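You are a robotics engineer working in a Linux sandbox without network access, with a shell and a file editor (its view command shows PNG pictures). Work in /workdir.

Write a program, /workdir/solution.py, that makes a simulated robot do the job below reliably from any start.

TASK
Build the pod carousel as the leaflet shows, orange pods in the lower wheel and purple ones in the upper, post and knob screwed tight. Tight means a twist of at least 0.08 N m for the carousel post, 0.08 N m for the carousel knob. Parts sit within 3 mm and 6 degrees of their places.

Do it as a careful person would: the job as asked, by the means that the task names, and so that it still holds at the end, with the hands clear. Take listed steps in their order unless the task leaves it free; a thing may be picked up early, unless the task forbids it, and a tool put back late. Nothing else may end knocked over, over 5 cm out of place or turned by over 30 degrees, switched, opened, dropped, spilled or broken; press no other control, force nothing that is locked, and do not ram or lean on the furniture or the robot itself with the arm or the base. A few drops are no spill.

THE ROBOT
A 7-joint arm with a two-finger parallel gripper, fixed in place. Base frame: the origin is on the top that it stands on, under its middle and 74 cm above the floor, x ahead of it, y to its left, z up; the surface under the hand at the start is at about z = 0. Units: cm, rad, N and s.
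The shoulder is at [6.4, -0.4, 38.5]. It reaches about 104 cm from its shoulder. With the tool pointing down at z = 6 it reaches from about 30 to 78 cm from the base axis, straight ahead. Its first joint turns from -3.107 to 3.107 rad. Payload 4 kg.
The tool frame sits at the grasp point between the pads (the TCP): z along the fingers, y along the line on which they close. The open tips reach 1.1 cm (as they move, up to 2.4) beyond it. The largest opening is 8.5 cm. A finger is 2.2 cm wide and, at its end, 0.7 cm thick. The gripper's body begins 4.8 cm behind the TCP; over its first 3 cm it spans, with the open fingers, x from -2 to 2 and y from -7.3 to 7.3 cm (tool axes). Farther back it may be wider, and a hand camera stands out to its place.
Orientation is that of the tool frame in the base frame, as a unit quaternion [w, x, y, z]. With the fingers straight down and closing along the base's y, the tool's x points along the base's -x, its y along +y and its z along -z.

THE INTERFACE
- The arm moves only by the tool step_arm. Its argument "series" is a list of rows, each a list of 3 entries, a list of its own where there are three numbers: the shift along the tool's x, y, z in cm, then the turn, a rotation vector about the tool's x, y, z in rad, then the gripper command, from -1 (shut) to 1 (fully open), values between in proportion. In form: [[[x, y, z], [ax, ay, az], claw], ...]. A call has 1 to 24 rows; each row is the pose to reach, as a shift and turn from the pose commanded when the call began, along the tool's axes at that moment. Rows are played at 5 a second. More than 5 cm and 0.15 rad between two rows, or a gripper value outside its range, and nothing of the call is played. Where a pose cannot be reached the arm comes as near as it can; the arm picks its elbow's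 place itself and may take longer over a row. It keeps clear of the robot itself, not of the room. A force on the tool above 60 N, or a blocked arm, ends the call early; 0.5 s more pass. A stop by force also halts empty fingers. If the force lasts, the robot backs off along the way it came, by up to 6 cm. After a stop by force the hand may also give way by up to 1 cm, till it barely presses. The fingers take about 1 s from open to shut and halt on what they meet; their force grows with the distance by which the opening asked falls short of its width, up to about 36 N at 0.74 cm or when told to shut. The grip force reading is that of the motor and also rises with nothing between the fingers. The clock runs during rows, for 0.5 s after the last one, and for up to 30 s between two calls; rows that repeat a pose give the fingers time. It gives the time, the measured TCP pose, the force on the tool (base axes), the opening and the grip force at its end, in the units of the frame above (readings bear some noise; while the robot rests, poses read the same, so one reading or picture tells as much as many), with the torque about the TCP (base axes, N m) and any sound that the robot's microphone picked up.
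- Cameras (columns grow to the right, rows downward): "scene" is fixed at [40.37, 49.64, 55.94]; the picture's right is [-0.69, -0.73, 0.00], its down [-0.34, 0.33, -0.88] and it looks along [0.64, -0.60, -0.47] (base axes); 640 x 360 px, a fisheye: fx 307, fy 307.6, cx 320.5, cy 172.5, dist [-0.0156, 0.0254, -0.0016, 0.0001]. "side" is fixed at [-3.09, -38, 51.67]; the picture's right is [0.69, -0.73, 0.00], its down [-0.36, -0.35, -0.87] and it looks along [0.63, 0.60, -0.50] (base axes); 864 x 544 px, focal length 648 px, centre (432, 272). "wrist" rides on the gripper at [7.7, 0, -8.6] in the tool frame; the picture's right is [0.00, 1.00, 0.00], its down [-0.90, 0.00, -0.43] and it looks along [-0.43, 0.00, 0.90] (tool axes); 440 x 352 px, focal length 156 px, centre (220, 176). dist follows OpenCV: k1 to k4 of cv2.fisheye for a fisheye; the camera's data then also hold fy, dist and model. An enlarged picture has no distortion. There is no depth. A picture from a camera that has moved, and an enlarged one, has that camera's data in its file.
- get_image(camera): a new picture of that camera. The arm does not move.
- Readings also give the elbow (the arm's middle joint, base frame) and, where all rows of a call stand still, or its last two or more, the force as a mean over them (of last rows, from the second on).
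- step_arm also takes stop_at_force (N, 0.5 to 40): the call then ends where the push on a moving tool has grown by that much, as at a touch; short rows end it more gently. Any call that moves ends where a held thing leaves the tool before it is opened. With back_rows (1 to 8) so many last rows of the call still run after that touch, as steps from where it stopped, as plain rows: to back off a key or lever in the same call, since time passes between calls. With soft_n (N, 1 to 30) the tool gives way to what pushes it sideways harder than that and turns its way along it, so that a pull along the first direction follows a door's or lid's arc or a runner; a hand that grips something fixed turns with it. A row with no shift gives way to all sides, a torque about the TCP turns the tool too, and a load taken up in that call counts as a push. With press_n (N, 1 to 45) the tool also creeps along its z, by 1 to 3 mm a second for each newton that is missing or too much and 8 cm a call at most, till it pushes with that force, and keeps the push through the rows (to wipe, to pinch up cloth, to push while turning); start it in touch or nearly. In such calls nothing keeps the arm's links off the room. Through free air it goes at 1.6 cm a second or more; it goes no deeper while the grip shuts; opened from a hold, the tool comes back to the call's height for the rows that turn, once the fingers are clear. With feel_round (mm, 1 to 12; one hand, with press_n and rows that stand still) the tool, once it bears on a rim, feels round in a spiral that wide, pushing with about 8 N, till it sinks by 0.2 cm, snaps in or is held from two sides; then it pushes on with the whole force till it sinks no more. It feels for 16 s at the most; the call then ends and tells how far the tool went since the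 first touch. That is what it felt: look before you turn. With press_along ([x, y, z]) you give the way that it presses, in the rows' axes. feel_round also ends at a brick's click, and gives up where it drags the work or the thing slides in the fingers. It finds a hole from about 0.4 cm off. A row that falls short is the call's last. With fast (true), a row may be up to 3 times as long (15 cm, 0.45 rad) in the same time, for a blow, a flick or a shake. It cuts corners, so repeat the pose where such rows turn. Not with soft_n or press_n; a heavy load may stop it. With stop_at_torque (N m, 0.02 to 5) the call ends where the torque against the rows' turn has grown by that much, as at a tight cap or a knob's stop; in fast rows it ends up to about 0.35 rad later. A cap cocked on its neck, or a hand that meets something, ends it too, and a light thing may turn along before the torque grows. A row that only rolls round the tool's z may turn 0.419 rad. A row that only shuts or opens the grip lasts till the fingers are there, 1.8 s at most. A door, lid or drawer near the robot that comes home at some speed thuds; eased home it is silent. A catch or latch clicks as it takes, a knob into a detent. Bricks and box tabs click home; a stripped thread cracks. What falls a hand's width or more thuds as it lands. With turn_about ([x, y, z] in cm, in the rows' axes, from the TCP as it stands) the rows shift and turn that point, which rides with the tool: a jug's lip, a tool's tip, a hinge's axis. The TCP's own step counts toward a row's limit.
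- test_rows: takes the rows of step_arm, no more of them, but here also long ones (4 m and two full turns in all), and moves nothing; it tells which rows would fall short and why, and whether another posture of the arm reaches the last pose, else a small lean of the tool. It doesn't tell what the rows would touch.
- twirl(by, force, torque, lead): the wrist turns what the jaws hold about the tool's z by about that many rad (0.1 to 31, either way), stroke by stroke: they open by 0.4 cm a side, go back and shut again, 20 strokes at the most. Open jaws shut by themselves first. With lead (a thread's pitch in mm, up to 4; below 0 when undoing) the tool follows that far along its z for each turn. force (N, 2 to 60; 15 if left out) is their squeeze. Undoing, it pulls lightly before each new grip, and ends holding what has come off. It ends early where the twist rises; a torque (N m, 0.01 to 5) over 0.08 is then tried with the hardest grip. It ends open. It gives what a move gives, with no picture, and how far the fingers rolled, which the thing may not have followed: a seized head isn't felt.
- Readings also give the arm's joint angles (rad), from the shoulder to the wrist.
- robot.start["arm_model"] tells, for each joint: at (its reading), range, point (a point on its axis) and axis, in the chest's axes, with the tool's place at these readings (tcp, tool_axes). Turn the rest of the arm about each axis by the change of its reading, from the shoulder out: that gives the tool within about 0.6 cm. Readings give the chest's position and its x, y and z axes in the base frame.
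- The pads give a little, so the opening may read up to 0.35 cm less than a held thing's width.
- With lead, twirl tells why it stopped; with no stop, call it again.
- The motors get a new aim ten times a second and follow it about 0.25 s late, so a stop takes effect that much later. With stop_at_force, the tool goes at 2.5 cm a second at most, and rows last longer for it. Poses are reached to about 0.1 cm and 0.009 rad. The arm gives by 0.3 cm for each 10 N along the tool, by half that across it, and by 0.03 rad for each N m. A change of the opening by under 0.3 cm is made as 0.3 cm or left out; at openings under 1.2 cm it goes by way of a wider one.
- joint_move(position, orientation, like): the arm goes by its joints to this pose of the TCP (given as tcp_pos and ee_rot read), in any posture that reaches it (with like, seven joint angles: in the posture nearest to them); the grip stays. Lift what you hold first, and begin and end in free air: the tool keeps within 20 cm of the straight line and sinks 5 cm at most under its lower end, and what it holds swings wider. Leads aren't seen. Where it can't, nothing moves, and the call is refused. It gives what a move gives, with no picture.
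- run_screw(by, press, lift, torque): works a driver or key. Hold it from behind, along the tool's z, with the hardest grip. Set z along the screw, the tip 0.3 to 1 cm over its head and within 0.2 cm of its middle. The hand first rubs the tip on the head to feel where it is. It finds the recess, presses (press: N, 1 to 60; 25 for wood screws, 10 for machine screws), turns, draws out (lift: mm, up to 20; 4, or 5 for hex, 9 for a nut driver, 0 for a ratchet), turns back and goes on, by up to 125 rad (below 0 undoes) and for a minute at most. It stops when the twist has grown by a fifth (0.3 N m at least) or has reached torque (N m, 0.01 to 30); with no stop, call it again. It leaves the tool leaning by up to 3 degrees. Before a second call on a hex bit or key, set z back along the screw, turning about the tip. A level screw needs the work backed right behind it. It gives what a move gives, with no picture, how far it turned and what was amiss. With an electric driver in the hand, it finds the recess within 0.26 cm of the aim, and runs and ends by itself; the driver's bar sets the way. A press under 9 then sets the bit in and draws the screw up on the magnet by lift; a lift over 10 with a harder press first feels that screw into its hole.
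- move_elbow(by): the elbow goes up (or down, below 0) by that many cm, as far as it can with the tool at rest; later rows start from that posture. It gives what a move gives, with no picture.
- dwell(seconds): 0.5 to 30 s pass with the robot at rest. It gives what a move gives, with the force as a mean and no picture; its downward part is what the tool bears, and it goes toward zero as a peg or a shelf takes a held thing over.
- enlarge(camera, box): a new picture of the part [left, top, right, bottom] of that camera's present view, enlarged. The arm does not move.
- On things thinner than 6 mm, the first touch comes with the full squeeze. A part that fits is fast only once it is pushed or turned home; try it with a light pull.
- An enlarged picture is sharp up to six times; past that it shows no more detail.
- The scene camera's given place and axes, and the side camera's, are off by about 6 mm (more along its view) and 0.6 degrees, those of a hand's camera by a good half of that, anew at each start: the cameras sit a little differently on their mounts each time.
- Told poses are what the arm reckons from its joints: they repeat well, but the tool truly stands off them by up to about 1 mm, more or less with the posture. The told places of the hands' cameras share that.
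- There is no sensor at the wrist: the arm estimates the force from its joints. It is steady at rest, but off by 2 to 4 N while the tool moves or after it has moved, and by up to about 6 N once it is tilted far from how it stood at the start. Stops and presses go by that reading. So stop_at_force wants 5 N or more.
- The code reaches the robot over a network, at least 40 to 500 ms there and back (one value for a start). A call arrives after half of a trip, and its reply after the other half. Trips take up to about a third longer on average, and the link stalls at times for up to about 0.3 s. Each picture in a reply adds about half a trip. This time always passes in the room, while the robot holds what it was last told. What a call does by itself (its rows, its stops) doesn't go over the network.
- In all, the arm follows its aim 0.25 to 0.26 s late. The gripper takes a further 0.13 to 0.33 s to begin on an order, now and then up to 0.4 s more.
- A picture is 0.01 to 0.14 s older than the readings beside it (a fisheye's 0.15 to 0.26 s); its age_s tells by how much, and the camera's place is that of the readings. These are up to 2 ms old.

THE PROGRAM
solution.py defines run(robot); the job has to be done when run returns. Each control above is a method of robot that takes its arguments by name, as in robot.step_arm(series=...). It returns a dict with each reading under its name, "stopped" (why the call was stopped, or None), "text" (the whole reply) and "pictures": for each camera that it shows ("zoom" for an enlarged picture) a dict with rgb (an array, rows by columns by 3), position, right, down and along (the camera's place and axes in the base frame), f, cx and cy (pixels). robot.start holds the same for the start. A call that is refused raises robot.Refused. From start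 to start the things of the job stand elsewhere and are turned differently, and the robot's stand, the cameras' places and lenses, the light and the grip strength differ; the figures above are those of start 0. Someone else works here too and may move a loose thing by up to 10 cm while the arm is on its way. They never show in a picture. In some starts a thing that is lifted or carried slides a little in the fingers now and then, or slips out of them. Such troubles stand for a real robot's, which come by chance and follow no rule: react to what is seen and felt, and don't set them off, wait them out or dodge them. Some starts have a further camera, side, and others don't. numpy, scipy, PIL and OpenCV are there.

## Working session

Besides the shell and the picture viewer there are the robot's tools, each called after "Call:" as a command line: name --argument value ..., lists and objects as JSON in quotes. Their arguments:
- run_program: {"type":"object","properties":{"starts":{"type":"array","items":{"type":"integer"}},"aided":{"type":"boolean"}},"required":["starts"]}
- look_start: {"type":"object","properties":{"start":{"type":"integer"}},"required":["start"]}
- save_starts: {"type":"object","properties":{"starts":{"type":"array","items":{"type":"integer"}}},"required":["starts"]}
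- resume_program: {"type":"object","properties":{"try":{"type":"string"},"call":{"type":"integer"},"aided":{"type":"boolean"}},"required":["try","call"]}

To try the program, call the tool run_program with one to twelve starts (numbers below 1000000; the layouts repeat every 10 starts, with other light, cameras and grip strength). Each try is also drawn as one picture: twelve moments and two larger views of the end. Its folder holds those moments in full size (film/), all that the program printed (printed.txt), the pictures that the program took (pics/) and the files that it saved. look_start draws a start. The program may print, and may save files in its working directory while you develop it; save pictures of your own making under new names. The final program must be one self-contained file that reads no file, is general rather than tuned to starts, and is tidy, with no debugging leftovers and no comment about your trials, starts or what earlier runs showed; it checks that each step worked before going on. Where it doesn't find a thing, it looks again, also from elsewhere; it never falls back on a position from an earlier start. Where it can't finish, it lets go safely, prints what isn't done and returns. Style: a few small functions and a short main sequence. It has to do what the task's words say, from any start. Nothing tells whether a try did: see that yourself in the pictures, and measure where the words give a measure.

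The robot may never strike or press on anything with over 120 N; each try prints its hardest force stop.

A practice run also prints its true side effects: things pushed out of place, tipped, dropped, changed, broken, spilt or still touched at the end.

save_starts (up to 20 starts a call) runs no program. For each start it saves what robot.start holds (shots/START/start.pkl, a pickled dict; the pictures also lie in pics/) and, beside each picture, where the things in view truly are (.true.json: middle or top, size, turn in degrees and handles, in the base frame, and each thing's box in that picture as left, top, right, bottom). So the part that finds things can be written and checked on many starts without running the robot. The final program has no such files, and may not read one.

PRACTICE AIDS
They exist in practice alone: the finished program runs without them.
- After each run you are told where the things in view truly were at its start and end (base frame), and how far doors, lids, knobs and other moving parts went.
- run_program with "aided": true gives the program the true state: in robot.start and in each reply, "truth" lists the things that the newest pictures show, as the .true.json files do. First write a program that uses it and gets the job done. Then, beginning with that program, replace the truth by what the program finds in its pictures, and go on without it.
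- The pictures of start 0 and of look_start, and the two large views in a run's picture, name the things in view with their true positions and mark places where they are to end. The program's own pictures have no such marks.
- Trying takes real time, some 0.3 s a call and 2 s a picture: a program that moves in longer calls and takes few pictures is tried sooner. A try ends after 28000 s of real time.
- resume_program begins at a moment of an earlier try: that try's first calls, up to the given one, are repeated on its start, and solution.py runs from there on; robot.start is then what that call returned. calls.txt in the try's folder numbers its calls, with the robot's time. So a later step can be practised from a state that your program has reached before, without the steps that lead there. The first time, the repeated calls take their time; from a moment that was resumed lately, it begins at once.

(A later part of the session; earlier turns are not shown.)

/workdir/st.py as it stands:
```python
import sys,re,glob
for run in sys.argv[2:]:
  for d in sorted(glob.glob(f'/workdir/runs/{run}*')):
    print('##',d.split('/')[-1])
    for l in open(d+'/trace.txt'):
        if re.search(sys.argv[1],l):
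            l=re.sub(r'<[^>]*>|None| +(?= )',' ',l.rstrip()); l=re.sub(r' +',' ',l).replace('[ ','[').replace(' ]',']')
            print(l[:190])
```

```bash
cd /workdir; for s in 105 106; do python st.py 'PRINT|TRUTH|INJECT' 020_start$s | head -22 | cut -c1-130; done
```

```text
## 020_start105
65 148 TRUTH carousel post [38.5, -42.5, 1.8] tilt 94 nearest known [-6.6, -22.1, 1.1]
66 150 TRUTH carousel post [38.5, -42.5, 1.1] tilt 94 nearest known [38.5, -42.5, 1.8]
100 218 PRINT Trying again: the post left the fingers
138 398 INJECT drop 
141 404 PRINT Trying again: the bearing left the fingers
164 438 PRINT Trying again: no way to put the bearing down
169 448 TRUTH brass bearing [35.6, -43.3, 1.2] tilt 1 nearest known [38.3, -78.0, 0.6]
170 451 TRUTH brass bearing [35.6, -43.4, 0.6] tilt 0 nearest known [35.6, -43.3, 1.2]
228 560 INJECT drop 
231 567 TRUTH hazelnut coffee pod [23.4, -67.1, 2.2] tilt 180 nearest known [33.7, -54.1, 2.2]
231 567 PRINT Trying again: the orange pod left the fingers
249 596 INJECT drop 
252 602 TRUTH hazelnut coffee pod [50.3, -62.0, 2.2] tilt 180 nearest known [42.0, -57.8, 2.2]
252 602 PRINT Trying again: the orange pod left the fingers
276 650 TRUTH hazelnut coffee pod [-4.3, -51.6, 2.1] tilt 82 nearest known [25.2, -40.9, 2.2]
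278 653 TRUTH hazelnut coffee pod [-4.7, -51.9, 2.1] tilt 82 nearest known [-4.3, -51.6, 2.1]
310 708 TRUTH hazelnut coffee pod [44.4, -56.7, 2.1] tilt 82 nearest known [42.0, -57.8, 2.2]
310 708 PRINT Trying again: the orange pod left the fingers
398 862 PRINT Trying again: a part is missing from the carousel
485 1045 PRINT Trying again: no orange pod was found
574 1238 PRINT Trying again: no orange pod was found
## 020_start106
5 9 TRUTH brass bearing [89.4, 12.0, 0.6] tilt 0 nearest known 
47 110 TRUTH carousel foot [50.2, 16.4, 1.4] tilt 0 nearest known [52.3, 11.2, 1.4]
74 160 TRUTH carousel knob [42.8, 28.3, 1.5] tilt 77 nearest known [43.0, 27.8, 1.5]
95 380 TRUTH carousel foot [49.9, 16.4, 1.4] tilt 0 nearest known [50.2, 16.4, 1.4]
165 510 TRUTH hazelnut coffee pod [88.8, 34.2, 2.1] tilt 82 nearest known [86.5, 30.8, 2.2]
165 510 PRINT Trying again: the orange pod left the fingers
257 673 TRUTH hazelnut coffee pod [53.6, 36.5, 2.1] tilt 82 nearest known [48.6, 45.6, 2.2]
277 716 TRUTH carousel foot [50.2, 16.6, 1.4] tilt 0 nearest known [49.9, 16.4, 1.4]
306 772 PRINT Trying again: a part is missing from the carousel
392 928 PRINT Trying again: no orange pod was found
479 1125 PRINT Trying again: the arm found no way
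620 1401 PRINT Trying again: the arm found no way
709 1598 PRINT Trying again: the arm found no way
772 1717 PRINT Trying again: the arm found no way
914 1981 PRINT Trying again: the arm found no way
918 1984 PRINT Trying again: the arm found no way
922 1986 PRINT Trying again: the arm found no way
926 1987 PRINT Trying again: the arm found no way
931 1989 PRINT Trying again: the arm found no way
935 1991 PRINT Trying again: the arm found no way
939 1993 PRINT Trying again: the arm found no way
```

```bash
cd /workdir && ls && wc -l src/* && ls runs | tail -30
```

```text
build.py
dev.py
ds.py
dv.py
lib.py
lib0.py
mont.py
pics
rel.py
runs
shots
sl.py
solution.py
src
st.py
start0
sub.py
tmp
v.py
  275 src/a_geom.py
  138 src/b_see.py
  108 src/c_find.py
  181 src/d_room.py
  205 src/e_arm.py
  658 src/f_job.py
  133 src/z_dev.py
 1698 total
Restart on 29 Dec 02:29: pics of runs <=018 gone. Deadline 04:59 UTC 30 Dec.
Added after 015: clasp (stepwise), splits (touching blobs), plate occlusion, plan_pull/pull_out, NOOKS, Shape.least. tmp/x34.py = resume hook (refresh arm state at any call).
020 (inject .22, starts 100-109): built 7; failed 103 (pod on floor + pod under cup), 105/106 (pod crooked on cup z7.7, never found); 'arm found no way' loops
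012_start38
012_start39
012_start41
012_start46
013_start37
014_start37
015_start33
015_start37
015_start39
015_start40
015_start41
015_start42
015_start44
015_start45
015_start48
015_start56
016_start34
017_start34
018_start41
019_start37
020_start100
020_start101
020_start102
020_start103
020_start104
020_start105
020_start106
020_start107
020_start108
020_start109
```

```bash
cd /workdir && cat src/f_job.py
```

```text
# ---------------------------------------------------------------- getting one's bearings

TILES = [[0, 24, 220, 200], [220, 24, 440, 200]]
NOOKS = np.array([(10, 9, 0), (8, 18, 0), (0, 18, 0), (10, -10, 0)])
CALIBRATION_POSES = [(135, 0, (7.7, 0, 33)), (120, 0, (0, 0, 14)), (70, 0, (7, 9, 15)), (30, 25, (0, 0, 19)),
                     (0, 0, (10, 0, 17)), (-50, 0, (1, 0, 13)), (-90, 0, (7, -9, 15)), (-120, 25, (3, 0, 15))]


def sweep(arm, xy, yaws, frames):
    """Pictures taken while the hand turns round high over a place."""
    out = np.subtract(xy[:2], SHOULDER[:2])
    xy = SHOULDER[:2] + out * np.clip(norm(out), 32, 58) / norm(out)
    views = []
    for yaw in sorted(yaws, reverse=bool(arm.q[6] > 0)):
        for q in chain(arm.q, joints(shift([*xy, 38]) @ pointing(heading(out) + yaw * DEG, 0)))[1:]:
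            arm.swing(q)
        views += [arm.picture(frame) for frame in frames]
    return views


def wood_colour(views, point, share):
    """The table's colour round a point, taken at this percentile of the pixels there."""
    ground = GROUND[norm(GROUND - point * [1, 1, 0], axis=1) < 30]
    samples = []
    for view in views:
        pixels = view.project(ground)
        column, row = pixels[view.inside(pixels)].astype(int).T
        samples.append(view.image[row, column, 1:][~view.hand_mask()[row, column]])
    return np.percentile(np.vstack(samples), share, axis=0)


def find_foot(arm):
    here = place_of(arm.pose)
    arm.line(lifted(arm.aim, 36))
    for angle, frames in product((0, 30, -30, 60, -60), ([None], TILES)):
        place = carry(turn(Z, angle * DEG), [here * 42 / norm(here[:2]) if angle else here])[0]
        views = sweep(arm, place, (-135, -45, 45, 135), frames)
        wood = wood_colour(views, place, 70)
        feet = [foot for view in views for foot in detect(view, wood, view.hand_mask(), [], [FOOT])]
        for foot in sorted(feet, key=lambda foot: -foot.match)[:2]:
            sweep(arm, foot.middle, [np.copysign(144, arm.q[6])], [])
            view = arm.zoom([foot], 3)
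            if settle(view, foot, 1.0) and fit(view, [foot], [0.3, 0.3, 0.8, 0, 0, 0]) > 0.4:
                return foot
    raise GiveUp('the foot was not found')


def calibrate(arm, foot):
    """Finds the camera's true place on the hand and the table's level, from how the foot looks from several sides."""
    relief, sights = arm.room.relief(), []
    for yaw, lean, aim in CALIBRATION_POSES:
        yaws = heading(foot.middle) + np.add(yaw, (0, 15, -15, 30, -30)) * DEG
        tools = shift(foot.middle) @ pointing(yaws, lean * DEG) @ shift(np.negative(aim))
        safe = [tool for tool in tools[strain(tools, 0) < 2] if not relief.danger(carry(tool, arm.body()))]
        if safe:
            arm.travel(safe[0])
            view, seen = arm.zoom([foot]), Thing(FOOT, foot.pose)
            if fit(view, [seen], [0.5, 0.5, 0.5, 0, 0, 0]) and fit(view, [seen], [0.1, 0.1, 0.2, 0, 0, 0]) > 0.45:
                sights.append((view.told, carry(inv(view.camera), [seen.point(1)])[0]))
    if len(sights) < 5:
        raise Retry('too few views of the foot')

    def misfit(x):
        misses = []
        for told, seen in sights:
            miss, way = carry(inv(told @ shift(x[:3]) @ turn(x[3:6])), [x[6:]])[0] - seen, seen / norm(seen)
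            misses.append((miss - 0.75 * way * (miss @ way)) / (0.001 * norm(seen)))
        return np.concatenate([*misses, x[:3] / 0.5, x[3:6] / 0.007, [(x[8] - 1) / 0.15]])

    x = least_squares(misfit, [0] * 6 + [*foot.point(1)], loss='soft_l1').x
    arm.mount, arm.datum, foot.pose = shift(x[:3]) @ turn(x[3:6]), up(1 - x[8]), shift([*x[6:8], 0])
    arm.pose, arm.aim = arm.datum @ arm.pose, arm.datum @ arm.aim


def survey(arm):
    """Finds the foot, calibrates the camera on it and maps the table."""
    foot = find_foot(arm)
    views = sweep(arm, foot.middle, range(-144, 145, 72), TILES)
    wood = wood_colour(views, foot.middle, 58)
    arm.room = Room([foot], wood).mapped(views)
    calibrate(arm, foot)
    for view in views:
        view.camera = arm.datum @ view.told @ arm.mount
    arm.room = Room([foot], wood, arm.room.find_leaflet(views)).mapped(views)
    arm.surveyed = True


def look_round(arm, place):
    if arm.look_at(place, arm.room.eyes, (32, 38)):
        arm.room.see(arm.picture([95, 0, 345, 200]))
        arm.room.see(arm.picture())


def places_to_search(room, shape):
    """Places all over the table, those near where such a part was last come first, and then the nooks under the robot."""
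    places = GROUND[(room.clearings() > 4) & (norm(GROUND - room.stack[0].middle, axis=1) < 55)]
    while len(places) > 20:
        hints = [thing.middle for thing in room.missed + room.doubted if thing.shape is shape] or [room.stack[0].middle]
        place = places[KDTree(hints).query(places)[0].argmin()]
        yield place
        room.upset.add(shape)
        places = places[norm(places - place, axis=1) > 17]
    yield from NOOKS


def search(arm, shape):
    """The handiest loose part of this shape; if none is known, looks round the table for one."""
    room, places = arm.room, places_to_search(arm.room, shape)
    while not (parts := [thing for thing in room.loose if thing.shape is shape]):
        if (place := next(places, None)) is None:
            room.doubted.clear()
            raise Retry(f'no {shape.name} was found')
        look_round(arm, place)
    relief = room.relief()
    return max(parts, key=lambda part: part.match + (0.02 if shape in PODS else -0.002) * norm(part.middle)
               - 9 * np.isinf(awkwardness(relief, part)))


def confirm(arm, part):
    """Looks at the part and its neighbours from where the hand is; returns it as it lies now, if it is there."""
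    room = arm.room
    room.see(arm.picture())
    for near in room.like(part)[:1]:
        view, seen = arm.zoom([near], 1.5), Thing(part.shape, near.pose)
        others = [thing for thing in room.loose + room.stack if thing is not near and norm(thing.middle - part.middle) < 20]
        settle(view, seen, 0.3, others)
        if settle(view, seen, 0.08, others) > part.shape.least and visible_edges(view, [seen], others)[2] > 0.4:
            near.pose, near.match, near.blur = seen.pose, seen.match, seen.blur
            return near


def examine(arm, part, eyes):
    """Looks at a doubtful part from two more sides; returns it, or forgets it if it does not show."""
    for _ in range(2):
        if arm.look_at(part.middle, eyes) and (seen := confirm(arm, part)):
            return seen
    for thing in arm.room.like(part):
        arm.room.loose.remove(thing)
        arm.room.doubted.append(thing)


def pods_in(wheel, stack):
    return [thing for thing in stack if thing.shape in PODS and abs(thing.pose[2, 3] - wheel.pose[2, 3]) < 1]


def cups_of(wheel):
    return wheel.pose @ shift(CUPS + 0.35 * Z)


def fit_carousel(view, stack, others):
    """Fits the place of the carousel and the turn of each wheel; returns how well they match."""
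    fit(view, stack, [0.3, 0.3, 0, 0, 0, 0.06], others)
    for wheel in (thing for thing in stack if thing.shape is WHEEL):
        tier = [wheel] + pods_in(wheel, stack)
        rest = others + [thing for thing in stack if thing not in tier]
        if visible_edges(view, tier, rest)[2] > 0.3:
            fit(view, tier, [0, 0, 0, 0, 0, 0.06], rest)
    return fit(view, stack, [0.05, 0.05, 0, 0, 0, 0], others)


def carousel_in_place(arm):
    """Whether the carousel, seen from where the hand is, stands as it is believed to."""
    stack, view = arm.room.stack, arm.zoom(arm.room.stack)
    seen = [Thing(thing.shape, thing.pose) for thing in stack]
    before, after = match(view, stack, arm.load), fit_carousel(view, seen, arm.load)
    moved = max(norm(thing.middle - old.middle) for thing, old in zip(seen, stack))
    return after > 0.33 and (moved < 0.25 or after < before + 0.05)


def trace_carousel(view, stack, others):
    """The stack, moved to the place and turn nearby at which it matches the view best."""
    steps, found = box(range(-13, 14), range(-13, 14), [0]), []
    for angle in range(-40, 50, 10) if any(thing.shape is WHEEL for thing in stack) else [0]:
        turned = shift(stack[0].middle) @ turn(Z, angle * DEG) @ shift(-stack[0].middle)
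        points, normals, _ = visible_edges(view, [Thing(thing.shape, turned @ thing.pose) for thing in stack], others)
        if len(points) > 20:
            fine, rough = (view.edge(view.project(points + steps[:, None]), normals, blur).mean(1) for blur in (2.0, 8.0))
            for step in steps[np.argsort(0.5 * rough - fine)[:3]]:
                seen = [Thing(thing.shape, shift(step) @ turned @ thing.pose) for thing in stack]
                found.append((fit(view, seen, [0.4, 0.4, 0, 0, 0, 0.06], others), seen))
    return max(found, key=lambda option: option[0])[1] if found else stack


def locate_carousel(arm, eyes):
    """Goes to look down on the carousel and corrects its place; returns the view."""
    stack = seen = arm.room.stack
    for attempt in range(4):
        if arm.look_at(seen[0].point(12 if len(stack) > 1 else 2), eyes, (30, 36) if attempt else (21, 26, 32)):
            seen = trace_carousel(arm.picture(), stack, arm.load) if attempt else stack
            seen, view = [Thing(thing.shape, thing.pose) for thing in seen], arm.zoom(seen)
            if fit_carousel(view, seen, arm.load) > 0.37:
                stack[:] = seen
                return view
    raise Retry('the carousel was not seen')


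def shows(view, part, stack):
    """Whether the view shows a part in its place on the carousel; a pod's place in its cup is corrected."""
    others = [thing for thing in stack if norm(thing.middle - part.middle) > 0.5 or thing.shape is not part.shape]
    seen = Thing(part.shape, part.pose)
    score = fit(view, [seen], [0.08, 0.08, 0, 0, 0, 0], others)
    if score > 0.5 and part.shape in PODS and norm(seen.middle - part.middle) < 0.35:
        part.pose = seen.pose
    return score > 0.41


def inspect(arm):
    """Looks whether the last parts are on the carousel, from up to three sides, and strikes out those that are not."""
    room, eyes = arm.room, []
    wheels = [k for k, thing in enumerate(room.stack) if thing.shape is WHEEL]
    doubtful = {len(room.stack) - 1, *range(wheels[-1] + 1 if wheels else 99, len(room.stack))} - {0}
    for _ in range(3):
        view = locate_carousel(arm, eyes)
        doubtful = {k for k in doubtful if not shows(view, room.stack[k], room.stack)}
        if not doubtful:
            return
    for k in sorted(doubtful, reverse=True):
        room.note_fall(room.stack.pop(k))
    raise Retry('a part is missing from the carousel')


def look_after(arm, part):
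    """Looks where a part has fallen: on the table, and on the carousel if that was under it."""
    room = arm.room
    look_round(arm, part.middle * [1, 1, 0])
    if norm((part.middle - room.stack[0].middle)[:2]) < 9 + part.shape.radius:
        locate_carousel(arm, [])
        if part.shape is still_to_do(room.stack)[0]:
            seats = carousel_seats(room.stack, part.shape)
            landed = Thing(part.shape, seats.poses[norm(place_of(seats.poses - part.pose), axis=1).argmin()], 0.5)
            if norm((landed.middle - part.middle)[:2]) < 1.5 and shows(arm.zoom([landed], 3), landed, room.stack):
                (room.loose if seats.screwed else room.stack).append(landed)
        inspect(arm)


# ---------------------------------------------------------------- planning holds and places

SPINS = np.arange(0, 360, 15) * DEG
HOVER, LIFT, CLEAR = 7.0, 2.5, 1.5
POST_TOP = 14.95


def tips_level(tools, width):
    return carry(tools, box((-1.1, 1.1), (-width / 2 - 1.15, width / 2 + 1.15), [tip(width)]))[..., 2].min(1)


def grasps(part, fine=False):
    """The tool poses that close across the part, with the finger tips just clear of what lies under them."""
    axis, (height, width) = part.pose[:3, 2], part.grip
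    if part.lying:
        yaws, rolls = heading(axis) + np.array([0, np.pi]), np.arange(-24, 25, 12) * DEG
        heights = (3.5, 6, 9) if part.shape is POST else [height]
    else:
        step = 90 if part.shape is WHEEL else 5 if fine else 15
        yaws, rolls, heights = heading(part.pose[:3, 0]) + np.arange(45, 405, step) * DEG, [0], [height]
    yaw, roll, lean, height = box(yaws, rolls, np.arange(-60, 71, 5 if fine else 10) * DEG, heights).T
    tools = shift(place_of(part.pose @ up(height))) @ turn(Z, yaw) @ turn(X, roll) @ pointing(0, lean) @ up(1.1 - tip(width))
    rise = np.maximum(0, (1.05 if part.shape is WHEEL else 0.2) - tips_level(tools, width))
    return (up(rise) @ tools)[rise < 1.1 * (np.cos(lean) + abs(np.sin(lean))) - 0.3]


def hold_of(tool, part):
    """The part's pose in the hand. A round part counts as turned about its axis until it is square to the fingers."""
    hold = inv(tool) @ part.pose
    return hold if part.shape is WHEEL else hold @ turn(Z, -np.arctan2(hold[1, 0], hold[1, 1]))


def rate(relief, tools, opening, rise):
    """The cost of working at these tool poses and of rising from them."""
    cost = strain(tools, rise) + 1.5 * (1 + tools[:, 2, 2]) + 0.5 * np.maximum(-tools[:, 2, 0], 0) + 25 * abs(tools[:, 2, 1])
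    some = np.isfinite(cost)
    cost[some] += relief.crowding(carry(tools[some], hand_points(round(opening, 1))))
    return cost


def awkwardness(relief, part, slant=np.pi):
    """The least cost of taking a part with the hand at most so far off its axis."""
    tools = grasps(part)
    tools = tools[tools[:, :3, 2] @ part.pose[:3, 2] <= -np.cos(slant)]
    return rate(relief, tools, part.grip[1] + 0.9, HOVER).min()


@dataclass
class Seats:
    """Poses at which a part may be put down, their costs, and the length of the straight way down to them."""
    poses: np.ndarray
    costs: np.ndarray
    run_in: float
    screwed: bool = False

    def best(self, relief, shape, hold, effort=None):
        """The least cost, and its seat, for a part that has this pose in the hand."""
        if self.screwed and (hold[2, 2] > -np.cos(2 * DEG) or norm(hold[:2, 3]) > 0.25):
            return np.inf, None
        tools = self.poses @ inv(hold)
        cost = self.costs + rate(relief, tools, shape.grip[1] + 0.8, max(self.run_in + CLEAR, 5))
        if effort:
            cost += effort(up(self.run_in + CLEAR) @ tools)
        return cost.min(), self.poses[cost.argmin()]


def carousel_seats(stack, shape):
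    """Where the next part goes."""
    wheels = [thing for thing in stack if thing.shape is WHEEL]
    if shape in PODS:
        pods = pods_in(wheels[-1], stack)
        cups = [cup for cup in cups_of(wheels[-1]) if all(norm(place_of(cup - pod.pose)) > 3 for pod in pods)]
        poses = np.concatenate([cup @ turn(Z, SPINS) for cup in cups])
        return Seats(poses, np.zeros(len(poses)), 1.3)
    spins = heading(wheels[0].pose[:3, 0]) + SPINS[::6] if shape is WHEEL and wheels else SPINS
    level = sum({FOOT: 1.85, POST: 1.4}.get(thing.shape, thing.shape.height) for thing in stack if thing.shape not in PODS)
< truncated lines 314-315 >
...op - level, shape in THREADS)


def table_seats(room, part, tilt):
    """Bare places where the part can be put down, with the cost of taking it up again in a better hold."""
    shape, foot = part.shape, room.stack[0]
    relief = room.relief(part, [Thing(CAROUSEL, foot.pose)])
    spare = room.clearings() - (7 if tilt and shape is POST else shape.radius)
    cost = (0.015 * norm(GROUND - part.middle, axis=1) + 0.3 * np.maximum(7 - spare, 0) + 99 * (spare < 1.5)
            + 0.15 * np.maximum(abs(norm(GROUND - SHOULDER * X, axis=1) - 53) - 7, 0)
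            + 0.3 * np.maximum(20 - norm(GROUND - foot.middle, axis=1), 0)
            + 0.3 * np.maximum(25 - distances(relief.at(GROUND, 3) < 20), 0) + 0.25 * np.maximum(15 - distances(~room.floor), 0))
    poses, costs = [], []
    for _ in range(7):
        k = cost.argmin()
        for yaw in heading(GROUND[k]) + np.array([90, 130, -90, -130] if tilt else [0]) * DEG:
            seat = resting(shape, tilt, yaw, GROUND[k])
            spins = SPINS[::12 if tilt else 2]
            poses += list(seat.pose @ turn(Z, spins))
            costs += len(spins) * [cost[k] + awkwardness(relief, seat, (2 if shape in THREADS and not tilt else 63) * DEG)]
        cost[norm(GROUND - GROUND[k], axis=1) < 9] = 99
    return Seats(np.array(poses), np.array(costs), 1.0)


def ways_on(room, part):
    """Where a part can go once it is held, each with the cost of the detour: to its place, or to be taken afresh."""
    if part.shape is still_to_do(room.stack)[0]:
        yield 0, carousel_seats(room.stack, part.shape)
    yield 8, table_seats(room, part, 0)
    for tilt in part.shape.rests:
        if tilt % 180:
            yield 18, table_seats(room, part, tilt)


@dataclass
class Plan:
    """Where the tool comes down, where it grips, and how far it is open."""
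    entry: np.ndarray
    tool: np.ndarray
    opening: float


def plan_grasp(arm, part, limit):
    """How to take the part, if possible so that it can go straight to its place."""
    room, shape, tools = arm.room, part.shape, grasps(part, limit > 10)
    relief, cleared = room.relief(), room.relief(part)
    openings = part.grip[1] + np.array([1.6, 0.9])
    costs = np.array([rate(relief, tools, opening, HOVER) for opening in openings]) + [[0], [0.7]]
    costs = np.where(costs < limit, costs + arm.effort(up(HOVER) @ tools) + 0.1 * norm(place_of(tools) - part.middle, axis=1),
                     np.inf)
    total = np.full(costs.shape, np.inf)
    for detour, seats in ways_on(room, part):
        known = {}
        for k in np.flatnonzero(costs.min(0) + detour < total.min()):
            hold = hold_of(tools[k], part)
            key = tuple(hold[:3, 2:].round(1).ravel() + 0)
            if key not in known:
                known[key] = seats.best(cleared, shape, hold)[0]
            total[:, k] = np.minimum(total[:, k], costs[:, k] + detour + known[key])
        if total.min() < costs.min() + detour + 8:
            break
    width, k = np.unravel_index(total.argmin(), total.shape)
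    return Plan(tools[k], tools[k], openings[width]) if np.isfinite(total.min()) else None


def plan_pull(arm, part):
    """How to draw out a part that cannot be taken from above: the hand reaches in along the table and comes back with it."""
    relief, room, options = arm.room.relief(part), arm.room.clearings(), []
    yaw, lean, level, depth, length = box(SPINS, np.array([35, 50, 65]) * DEG, (0.2, 1.6), (0, 1), (9, 14)).T
    tools = shift(part.middle) @ turn(Z, yaw) @ shift(-np.outer(depth, X)) @ pointing(0, lean) @ up(1.1 - tip(part.grip[1]))
    tools = up(np.maximum(0, level - tips_level(tools, part.grip[1]))) @ tools
    backs = -length[:, None] * turn(Z, yaw)[:, :3, 0]
    opening = min(np.ptp(np.vstack(part.pieces), axis=0)[:2].max() + 1, 8)
    cost = rate(arm.room.relief(), shift(backs) @ tools, opening, HOVER) + strain(tools, 0) + level + 2 * depth
    cost += arm.effort(shift(backs + HOVER * Z) @ tools) + 2 * np.maximum(6 - room[KDTree(GROUND).query(part.middle + backs)[1]], 0)
    some = np.isfinite(cost) & (level < part.middle[2])
    for share in (0, 0.25, 0.5, 0.75):
        points = carry((shift(share * backs) @ tools)[some], hand_points(round(opening, 1)))
        cost[some] += relief.crowding(points + 99 * Z * relief.sheltered(points)[..., None]) / 2
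    k = np.where(some, cost, np.inf).argmin()
    return Plan(shift(backs[k]) @ tools[k], tools[k], opening) if some[k] and np.isfinite(cost[k]) else None


def in_the_way(room):
    """A part to move before its time, if any: one that the carousel will hem in, or one that hems in the next part."""
    foot, (due, *later) = room.stack[0], still_to_do(room.stack)
    now, then = room.relief(), room.relief(also=[Thing(CAROUSEL, foot.pose)])
    for part in room.loose:
        if part.shape in later and part.shape is not BEARING and norm(part.middle - foot.middle) < 25:
            if awkwardness(now, part) + 10 < min(awkwardness(then, part), 25):
                return part
    parts = [part for part in room.loose if part.shape is due]
    if not any(np.isfinite(awkwardness(now, part)) for part in parts):
        for part, other in product(parts, room.loose):
            if other is not part and np.isfinite(awkwardness(now, other) + awkwardness(room.relief(other), part)):
                return other


# ---------------------------------------------------------------- handling

THREADS = {POST: (1.25, 17), KNOB: (1.0, 25)}   # the pitch in mm, and the least turn that brings the part home
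TIGHT = 0.15
NUDGES = np.array([(0, 0), (0, 0), (1, 0), (-1, 0), (0, 1), (0, -1), (2, 0), (-2, 0)]) @ [0.17 * X, 0.17 * Y]


def approach(arm, shape, part):
    """Brings the hand over the part, or any of this shape; returns it, just seen, and the plan to take it."""
    seen, eyes = None, []
    for _ in range(8):
        part = part or search(arm, shape)
        hemmed_in = np.isinf(awkwardness(arm.room.relief(), part))
        plan = hemmed_in and plan_pull(arm, part) or plan_grasp(arm, part, 6 * 2 ** len(eyes))
        if plan and seen and close(arm.aim, up(HOVER) @ plan.entry):
            return part, plan
        if plan:
            arm.travel(up(HOVER) @ plan.entry)
            arm.grip(plan.opening)
        seen = plan and confirm(arm, part)
        part = seen or examine(arm, part, eyes)
    raise Retry(f'found no hold on the {shape.name}')


def clasp(arm, part):
    """Shuts the fingers on the part, on a pod only as far as it takes; tells whether they hold it as they should."""
    for opening in (4.5, 4.1) if part.shape in PODS else [0]:
        arm.grip(opening)
        if arm.squeeze > 10:
            return -0.45 < arm.opening - part.grip[1] < 0.3
    return False


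def pull_out(arm, part, plan):
    """Draws the part along the table to where the hand came down, and lets go of it."""
    arm.failed.append(arm.aim)
    if arm.line(plan.entry, 10):
        arm.line(plan.tool, 10)
        clasp(arm, part)
        arm.line(plan.entry, 20)
    arm.grip(plan.opening)
    arm.line(up(HOVER) @ arm.aim)
    arm.room.loose.remove(part)
    arm.room.note_fall(Thing(part.shape, plan.entry @ inv(plan.tool) @ part.pose))


def take(arm, part, plan):
    """Lifts the part off the table."""
    tool = plan.tool
    force = 7 if arm.room.relief().to_leaflet(carry(tool, arm.body())).min() > 0 else 15
    arm.line(up(HOVER - 3) @ tool, force)
    if not ((arm.line(tool, force) or close(arm.pose, tool, 0.45)) and clasp(arm, part)):
        arm.grip(plan.opening)
        arm.line(up(HOVER) @ tool)
        arm.failed.append(up(HOVER) @ tool)
        raise Retry(f'the fingers missed the {part.shape.name}')
    arm.room.loose.remove(part)
    arm.held = Thing(part.shape, hold_of(arm.pose, part))
    arm.held.pose = shift(-arm.held.middle * Y) @ arm.held.pose
    arm.line(up(LIFT) @ tool)


def check_hold(arm):
    """Looks whether the part has slid in the fingers and, if so, measures how it sits now."""
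    shape, believed, view = arm.held.shape, arm.load[0], arm.zoom(arm.load, 1.8)
    axis, pivot, spin = arm.held.pose[:3, 2], arm.pose @ up(tip(arm.opening) - 1.1), 0.015 * (shape is WHEEL)
    axes = arm.pose @ turn(Y, np.arctan2(axis[0], axis[2]))
    best = still = fit(view, [Thing(shape, believed.pose)], [0.03, 0.03, 0.03, 0, 0.003, spin], axes=axes)
    for pitch, (x, z) in product((0, 0.2, -0.2), ((0, 0), (0, 0.7), (0.6, 0), (-0.6, 0))):
        seen = Thing(shape, pivot @ shift([x, 0, z]) @ turn(Y, pitch) @ inv(pivot) @ believed.pose)
        fit(view, [seen], [0.2, 0.04, 0.2, 0, 0.05, 2 * spin], axes=axes)
        score = fit(view, [seen], [0.06, 0.02, 0.06, 0, 0.02, spin], axes=axes) - 0.04 * norm(seen.middle - believed.middle)
        if score > max(best, still + 0.08):
            best, arm.held.pose = score, inv(arm.pose) @ seen.pose


def bring(arm, seats):
    """Carries the held part over the best of the seats; returns that, and whether the part was there already."""
    cost, seat = seats.best(arm.room.relief(), arm.held.shape, arm.held.pose, arm.effort)
    if not np.isfinite(cost):
        raise Retry(f'no way to put the {arm.held.shape.name} down')
    goal = up(seats.run_in + CLEAR) @ seat @ inv(arm.held.pose)
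    there = close(arm.aim, goal)
    arm.carry_to(goal)
    return seat, there


def lower(arm, seat, gap, force):
    """Lowers the held part until it is gap over its seat or touches; returns the height that is left."""
    tool = seat @ inv(arm.held.pose)
    if arm.load[0].pose[2, 3] < seat[2, 3] + 1 or arm.line(up(0.7) @ tool, force, 0.3):
        arm.line(up(gap) @ tool, 6, 0.15)
    return arm.load[0].pose[2, 3] - seat[2, 3]


def release(arm, rise):
    shape, arm.held = arm.held.shape, None
    arm.grip(shape.grip[1] + 0.8)
    arm.line(up(rise) @ arm.aim)


def set_aside(arm, seats):
    """Puts the held part down on the table."""
    for attempt in range(4):
        seat, there = bring(arm, seats)
        if attempt and there:
            break
        check_hold(arm)
    part = Thing(arm.held.shape, seat, 0.5)
    lower(arm, seat, -1.0, 7)
    release(arm, HOVER)
    arm.room.upset.add(part.shape)
    arm.room.loose.append(part)


def insert(arm, seats, seat, nudge):
    """Lowers the held part into its seat, aiming off by a nudge; if it does not go in, lifts it out again."""
    shape, above = arm.held.shape, arm.aim
    aimed = shift(turn(Z, heading(np.cross(Z, above[:3, 1])))[:3, :3] @ nudge) @ seat
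    arm.line(up(seats.run_in + 0.4) @ aimed @ inv(arm.held.pose))
    gap, force, enough = (0.1, 7, 0.5) if shape in PODS else (0.1, 7, 0.8) if seats.screwed else (-0.3, 12, 0.35)
    left = lower(arm, aimed, gap, force)
    if enough < left < seats.run_in - 1.15:
        left = lower(arm, shift(place_of(arm.load[0].pose - aimed) * [1, 1, 0]) @ aimed, gap, force)
    seated = (0.25 if seats.screwed else -1) < left <= enough
    if not seated:
        arm.line(up(seats.run_in + CLEAR - left) @ arm.aim)
    return seated


def screw(arm):
    """Turns the held part down its thread until it is tight."""
    shape, arm.held = arm.held.shape, None
    (pitch, least), rolled = THREADS[shape], 0
    for _ in range(7):
        reply = arm.robot.twirl(by=31, force=20, torque=TIGHT, lead=pitch)
        arm.finish(reply, arm.aim)
        rolled += reply['fingers rolled']
        tight = 'rose to the torque' in reply['text']
        if tight and (rolled > least or reply['fingers rolled'] < 0.5):
            break
    arm.aim = arm.pose
    arm.grip(shape.grip[1] + 1.6)
    arm.line(up(HOVER) @ arm.aim)
    if not (tight and rolled > least):
        raise GiveUp(f'the {shape.name} could not be screwed tight')


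def mount(arm):
    """Puts the held part in its place on the carousel."""
    shape, stack, nudges, checked = arm.held.shape, arm.room.stack, iter(NUDGES), False
    for _ in range(len(NUDGES) + 4):
        seats = carousel_seats(stack, shape)
        seat, there = bring(arm, seats)
        if checked and there and insert(arm, seats, seat, next(nudges, NUDGES[0])):
            break
        check_hold(arm)
        if not carousel_in_place(arm):
            locate_carousel(arm, [])
        checked = True
    else:
        put_down(arm)
        raise Retry(f'the {shape.name} did not go into place')
    if seats.screwed:
        screw(arm)
    else:
        release(arm, max(seats.run_in + CLEAR, 5))
    stack.append(Thing(shape, seat))


def best_way(arm, ways):
    """The cheapest of the ways on for the held part."""
    relief, options = arm.room.relief(), []
    for detour, seats in ways:
        options.append((detour + seats.best(relief, arm.held.shape, arm.held.pose)[0], detour, seats))
        if options[-1][0] < detour + 8:
            break
    return min(options, key=lambda option: option[:2])[1:]


def put_down(arm):
    set_aside(arm, best_way(arm, [way for way in ways_on(arm.room, arm.load[0]) if way[0]])[1])


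def advance(arm, shape):
    """Fetches a part and mounts it or, where the hold or the time does not suit that, puts it down to be taken afresh."""
    if arm.room.fallen and not arm.held:
        return look_after(arm, arm.room.fallen.pop())
    if not arm.held:
        early = in_the_way(arm.room)
        part, plan = approach(arm, early.shape if early else shape, early)
        arm.grip(plan.opening)
        if not close(plan.entry, plan.tool):
            return pull_out(arm, part, plan)
        take(arm, part, plan)
    detour, seats = best_way(arm, ways_on(arm.room, arm.load[0]))
    if detour:
        set_aside(arm, seats)
    else:
        mount(arm)
        inspect(arm)


# ---------------------------------------------------------------- the job

ORDER = [FOOT, POST, BEARING, WHEEL] + 4 * [ORANGE] + [SLEEVE, WHEEL] + 4 * [PURPLE] + [KNOB]


def still_to_do(stack):
    shapes = ORDER.copy()
    for thing in stack:
        shapes.remove(thing.shape)
    return shapes


def build(arm):
    tries = Counter()
    while shapes := still_to_do(arm.room.stack):
        tries[len(shapes)] += 1
        if tries[len(shapes)] > 16:
            raise GiveUp(f'the {shapes[0].name} could not be mounted')
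        try:
            advance(arm, shapes[0]) if arm.surveyed else survey(arm)
        except Retry as trouble:
            print('Trying again:', trouble)


def stand_clear(arm):
    """Puts down whatever is still held and lifts the hand away."""
    with suppress(Retry):
        if arm.held:
            put_down(arm)
    with suppress(Retry):
        if arm.held:
            arm.line(up(-np.vstack(arm.load[0].pieces)[:, 2].min()) @ arm.aim, force=7)
            release(arm, HOVER)
    arm.line(lifted(arm.aim, 30))


def run(robot):
    arm = Arm(robot, Room([], None))
    try:
        build(arm)
    except GiveUp as trouble:
        print(f'Not finished: {trouble}. Not mounted:', ', '.join(shape.name for shape in still_to_do(arm.room.stack)))
    stand_clear(arm)
```

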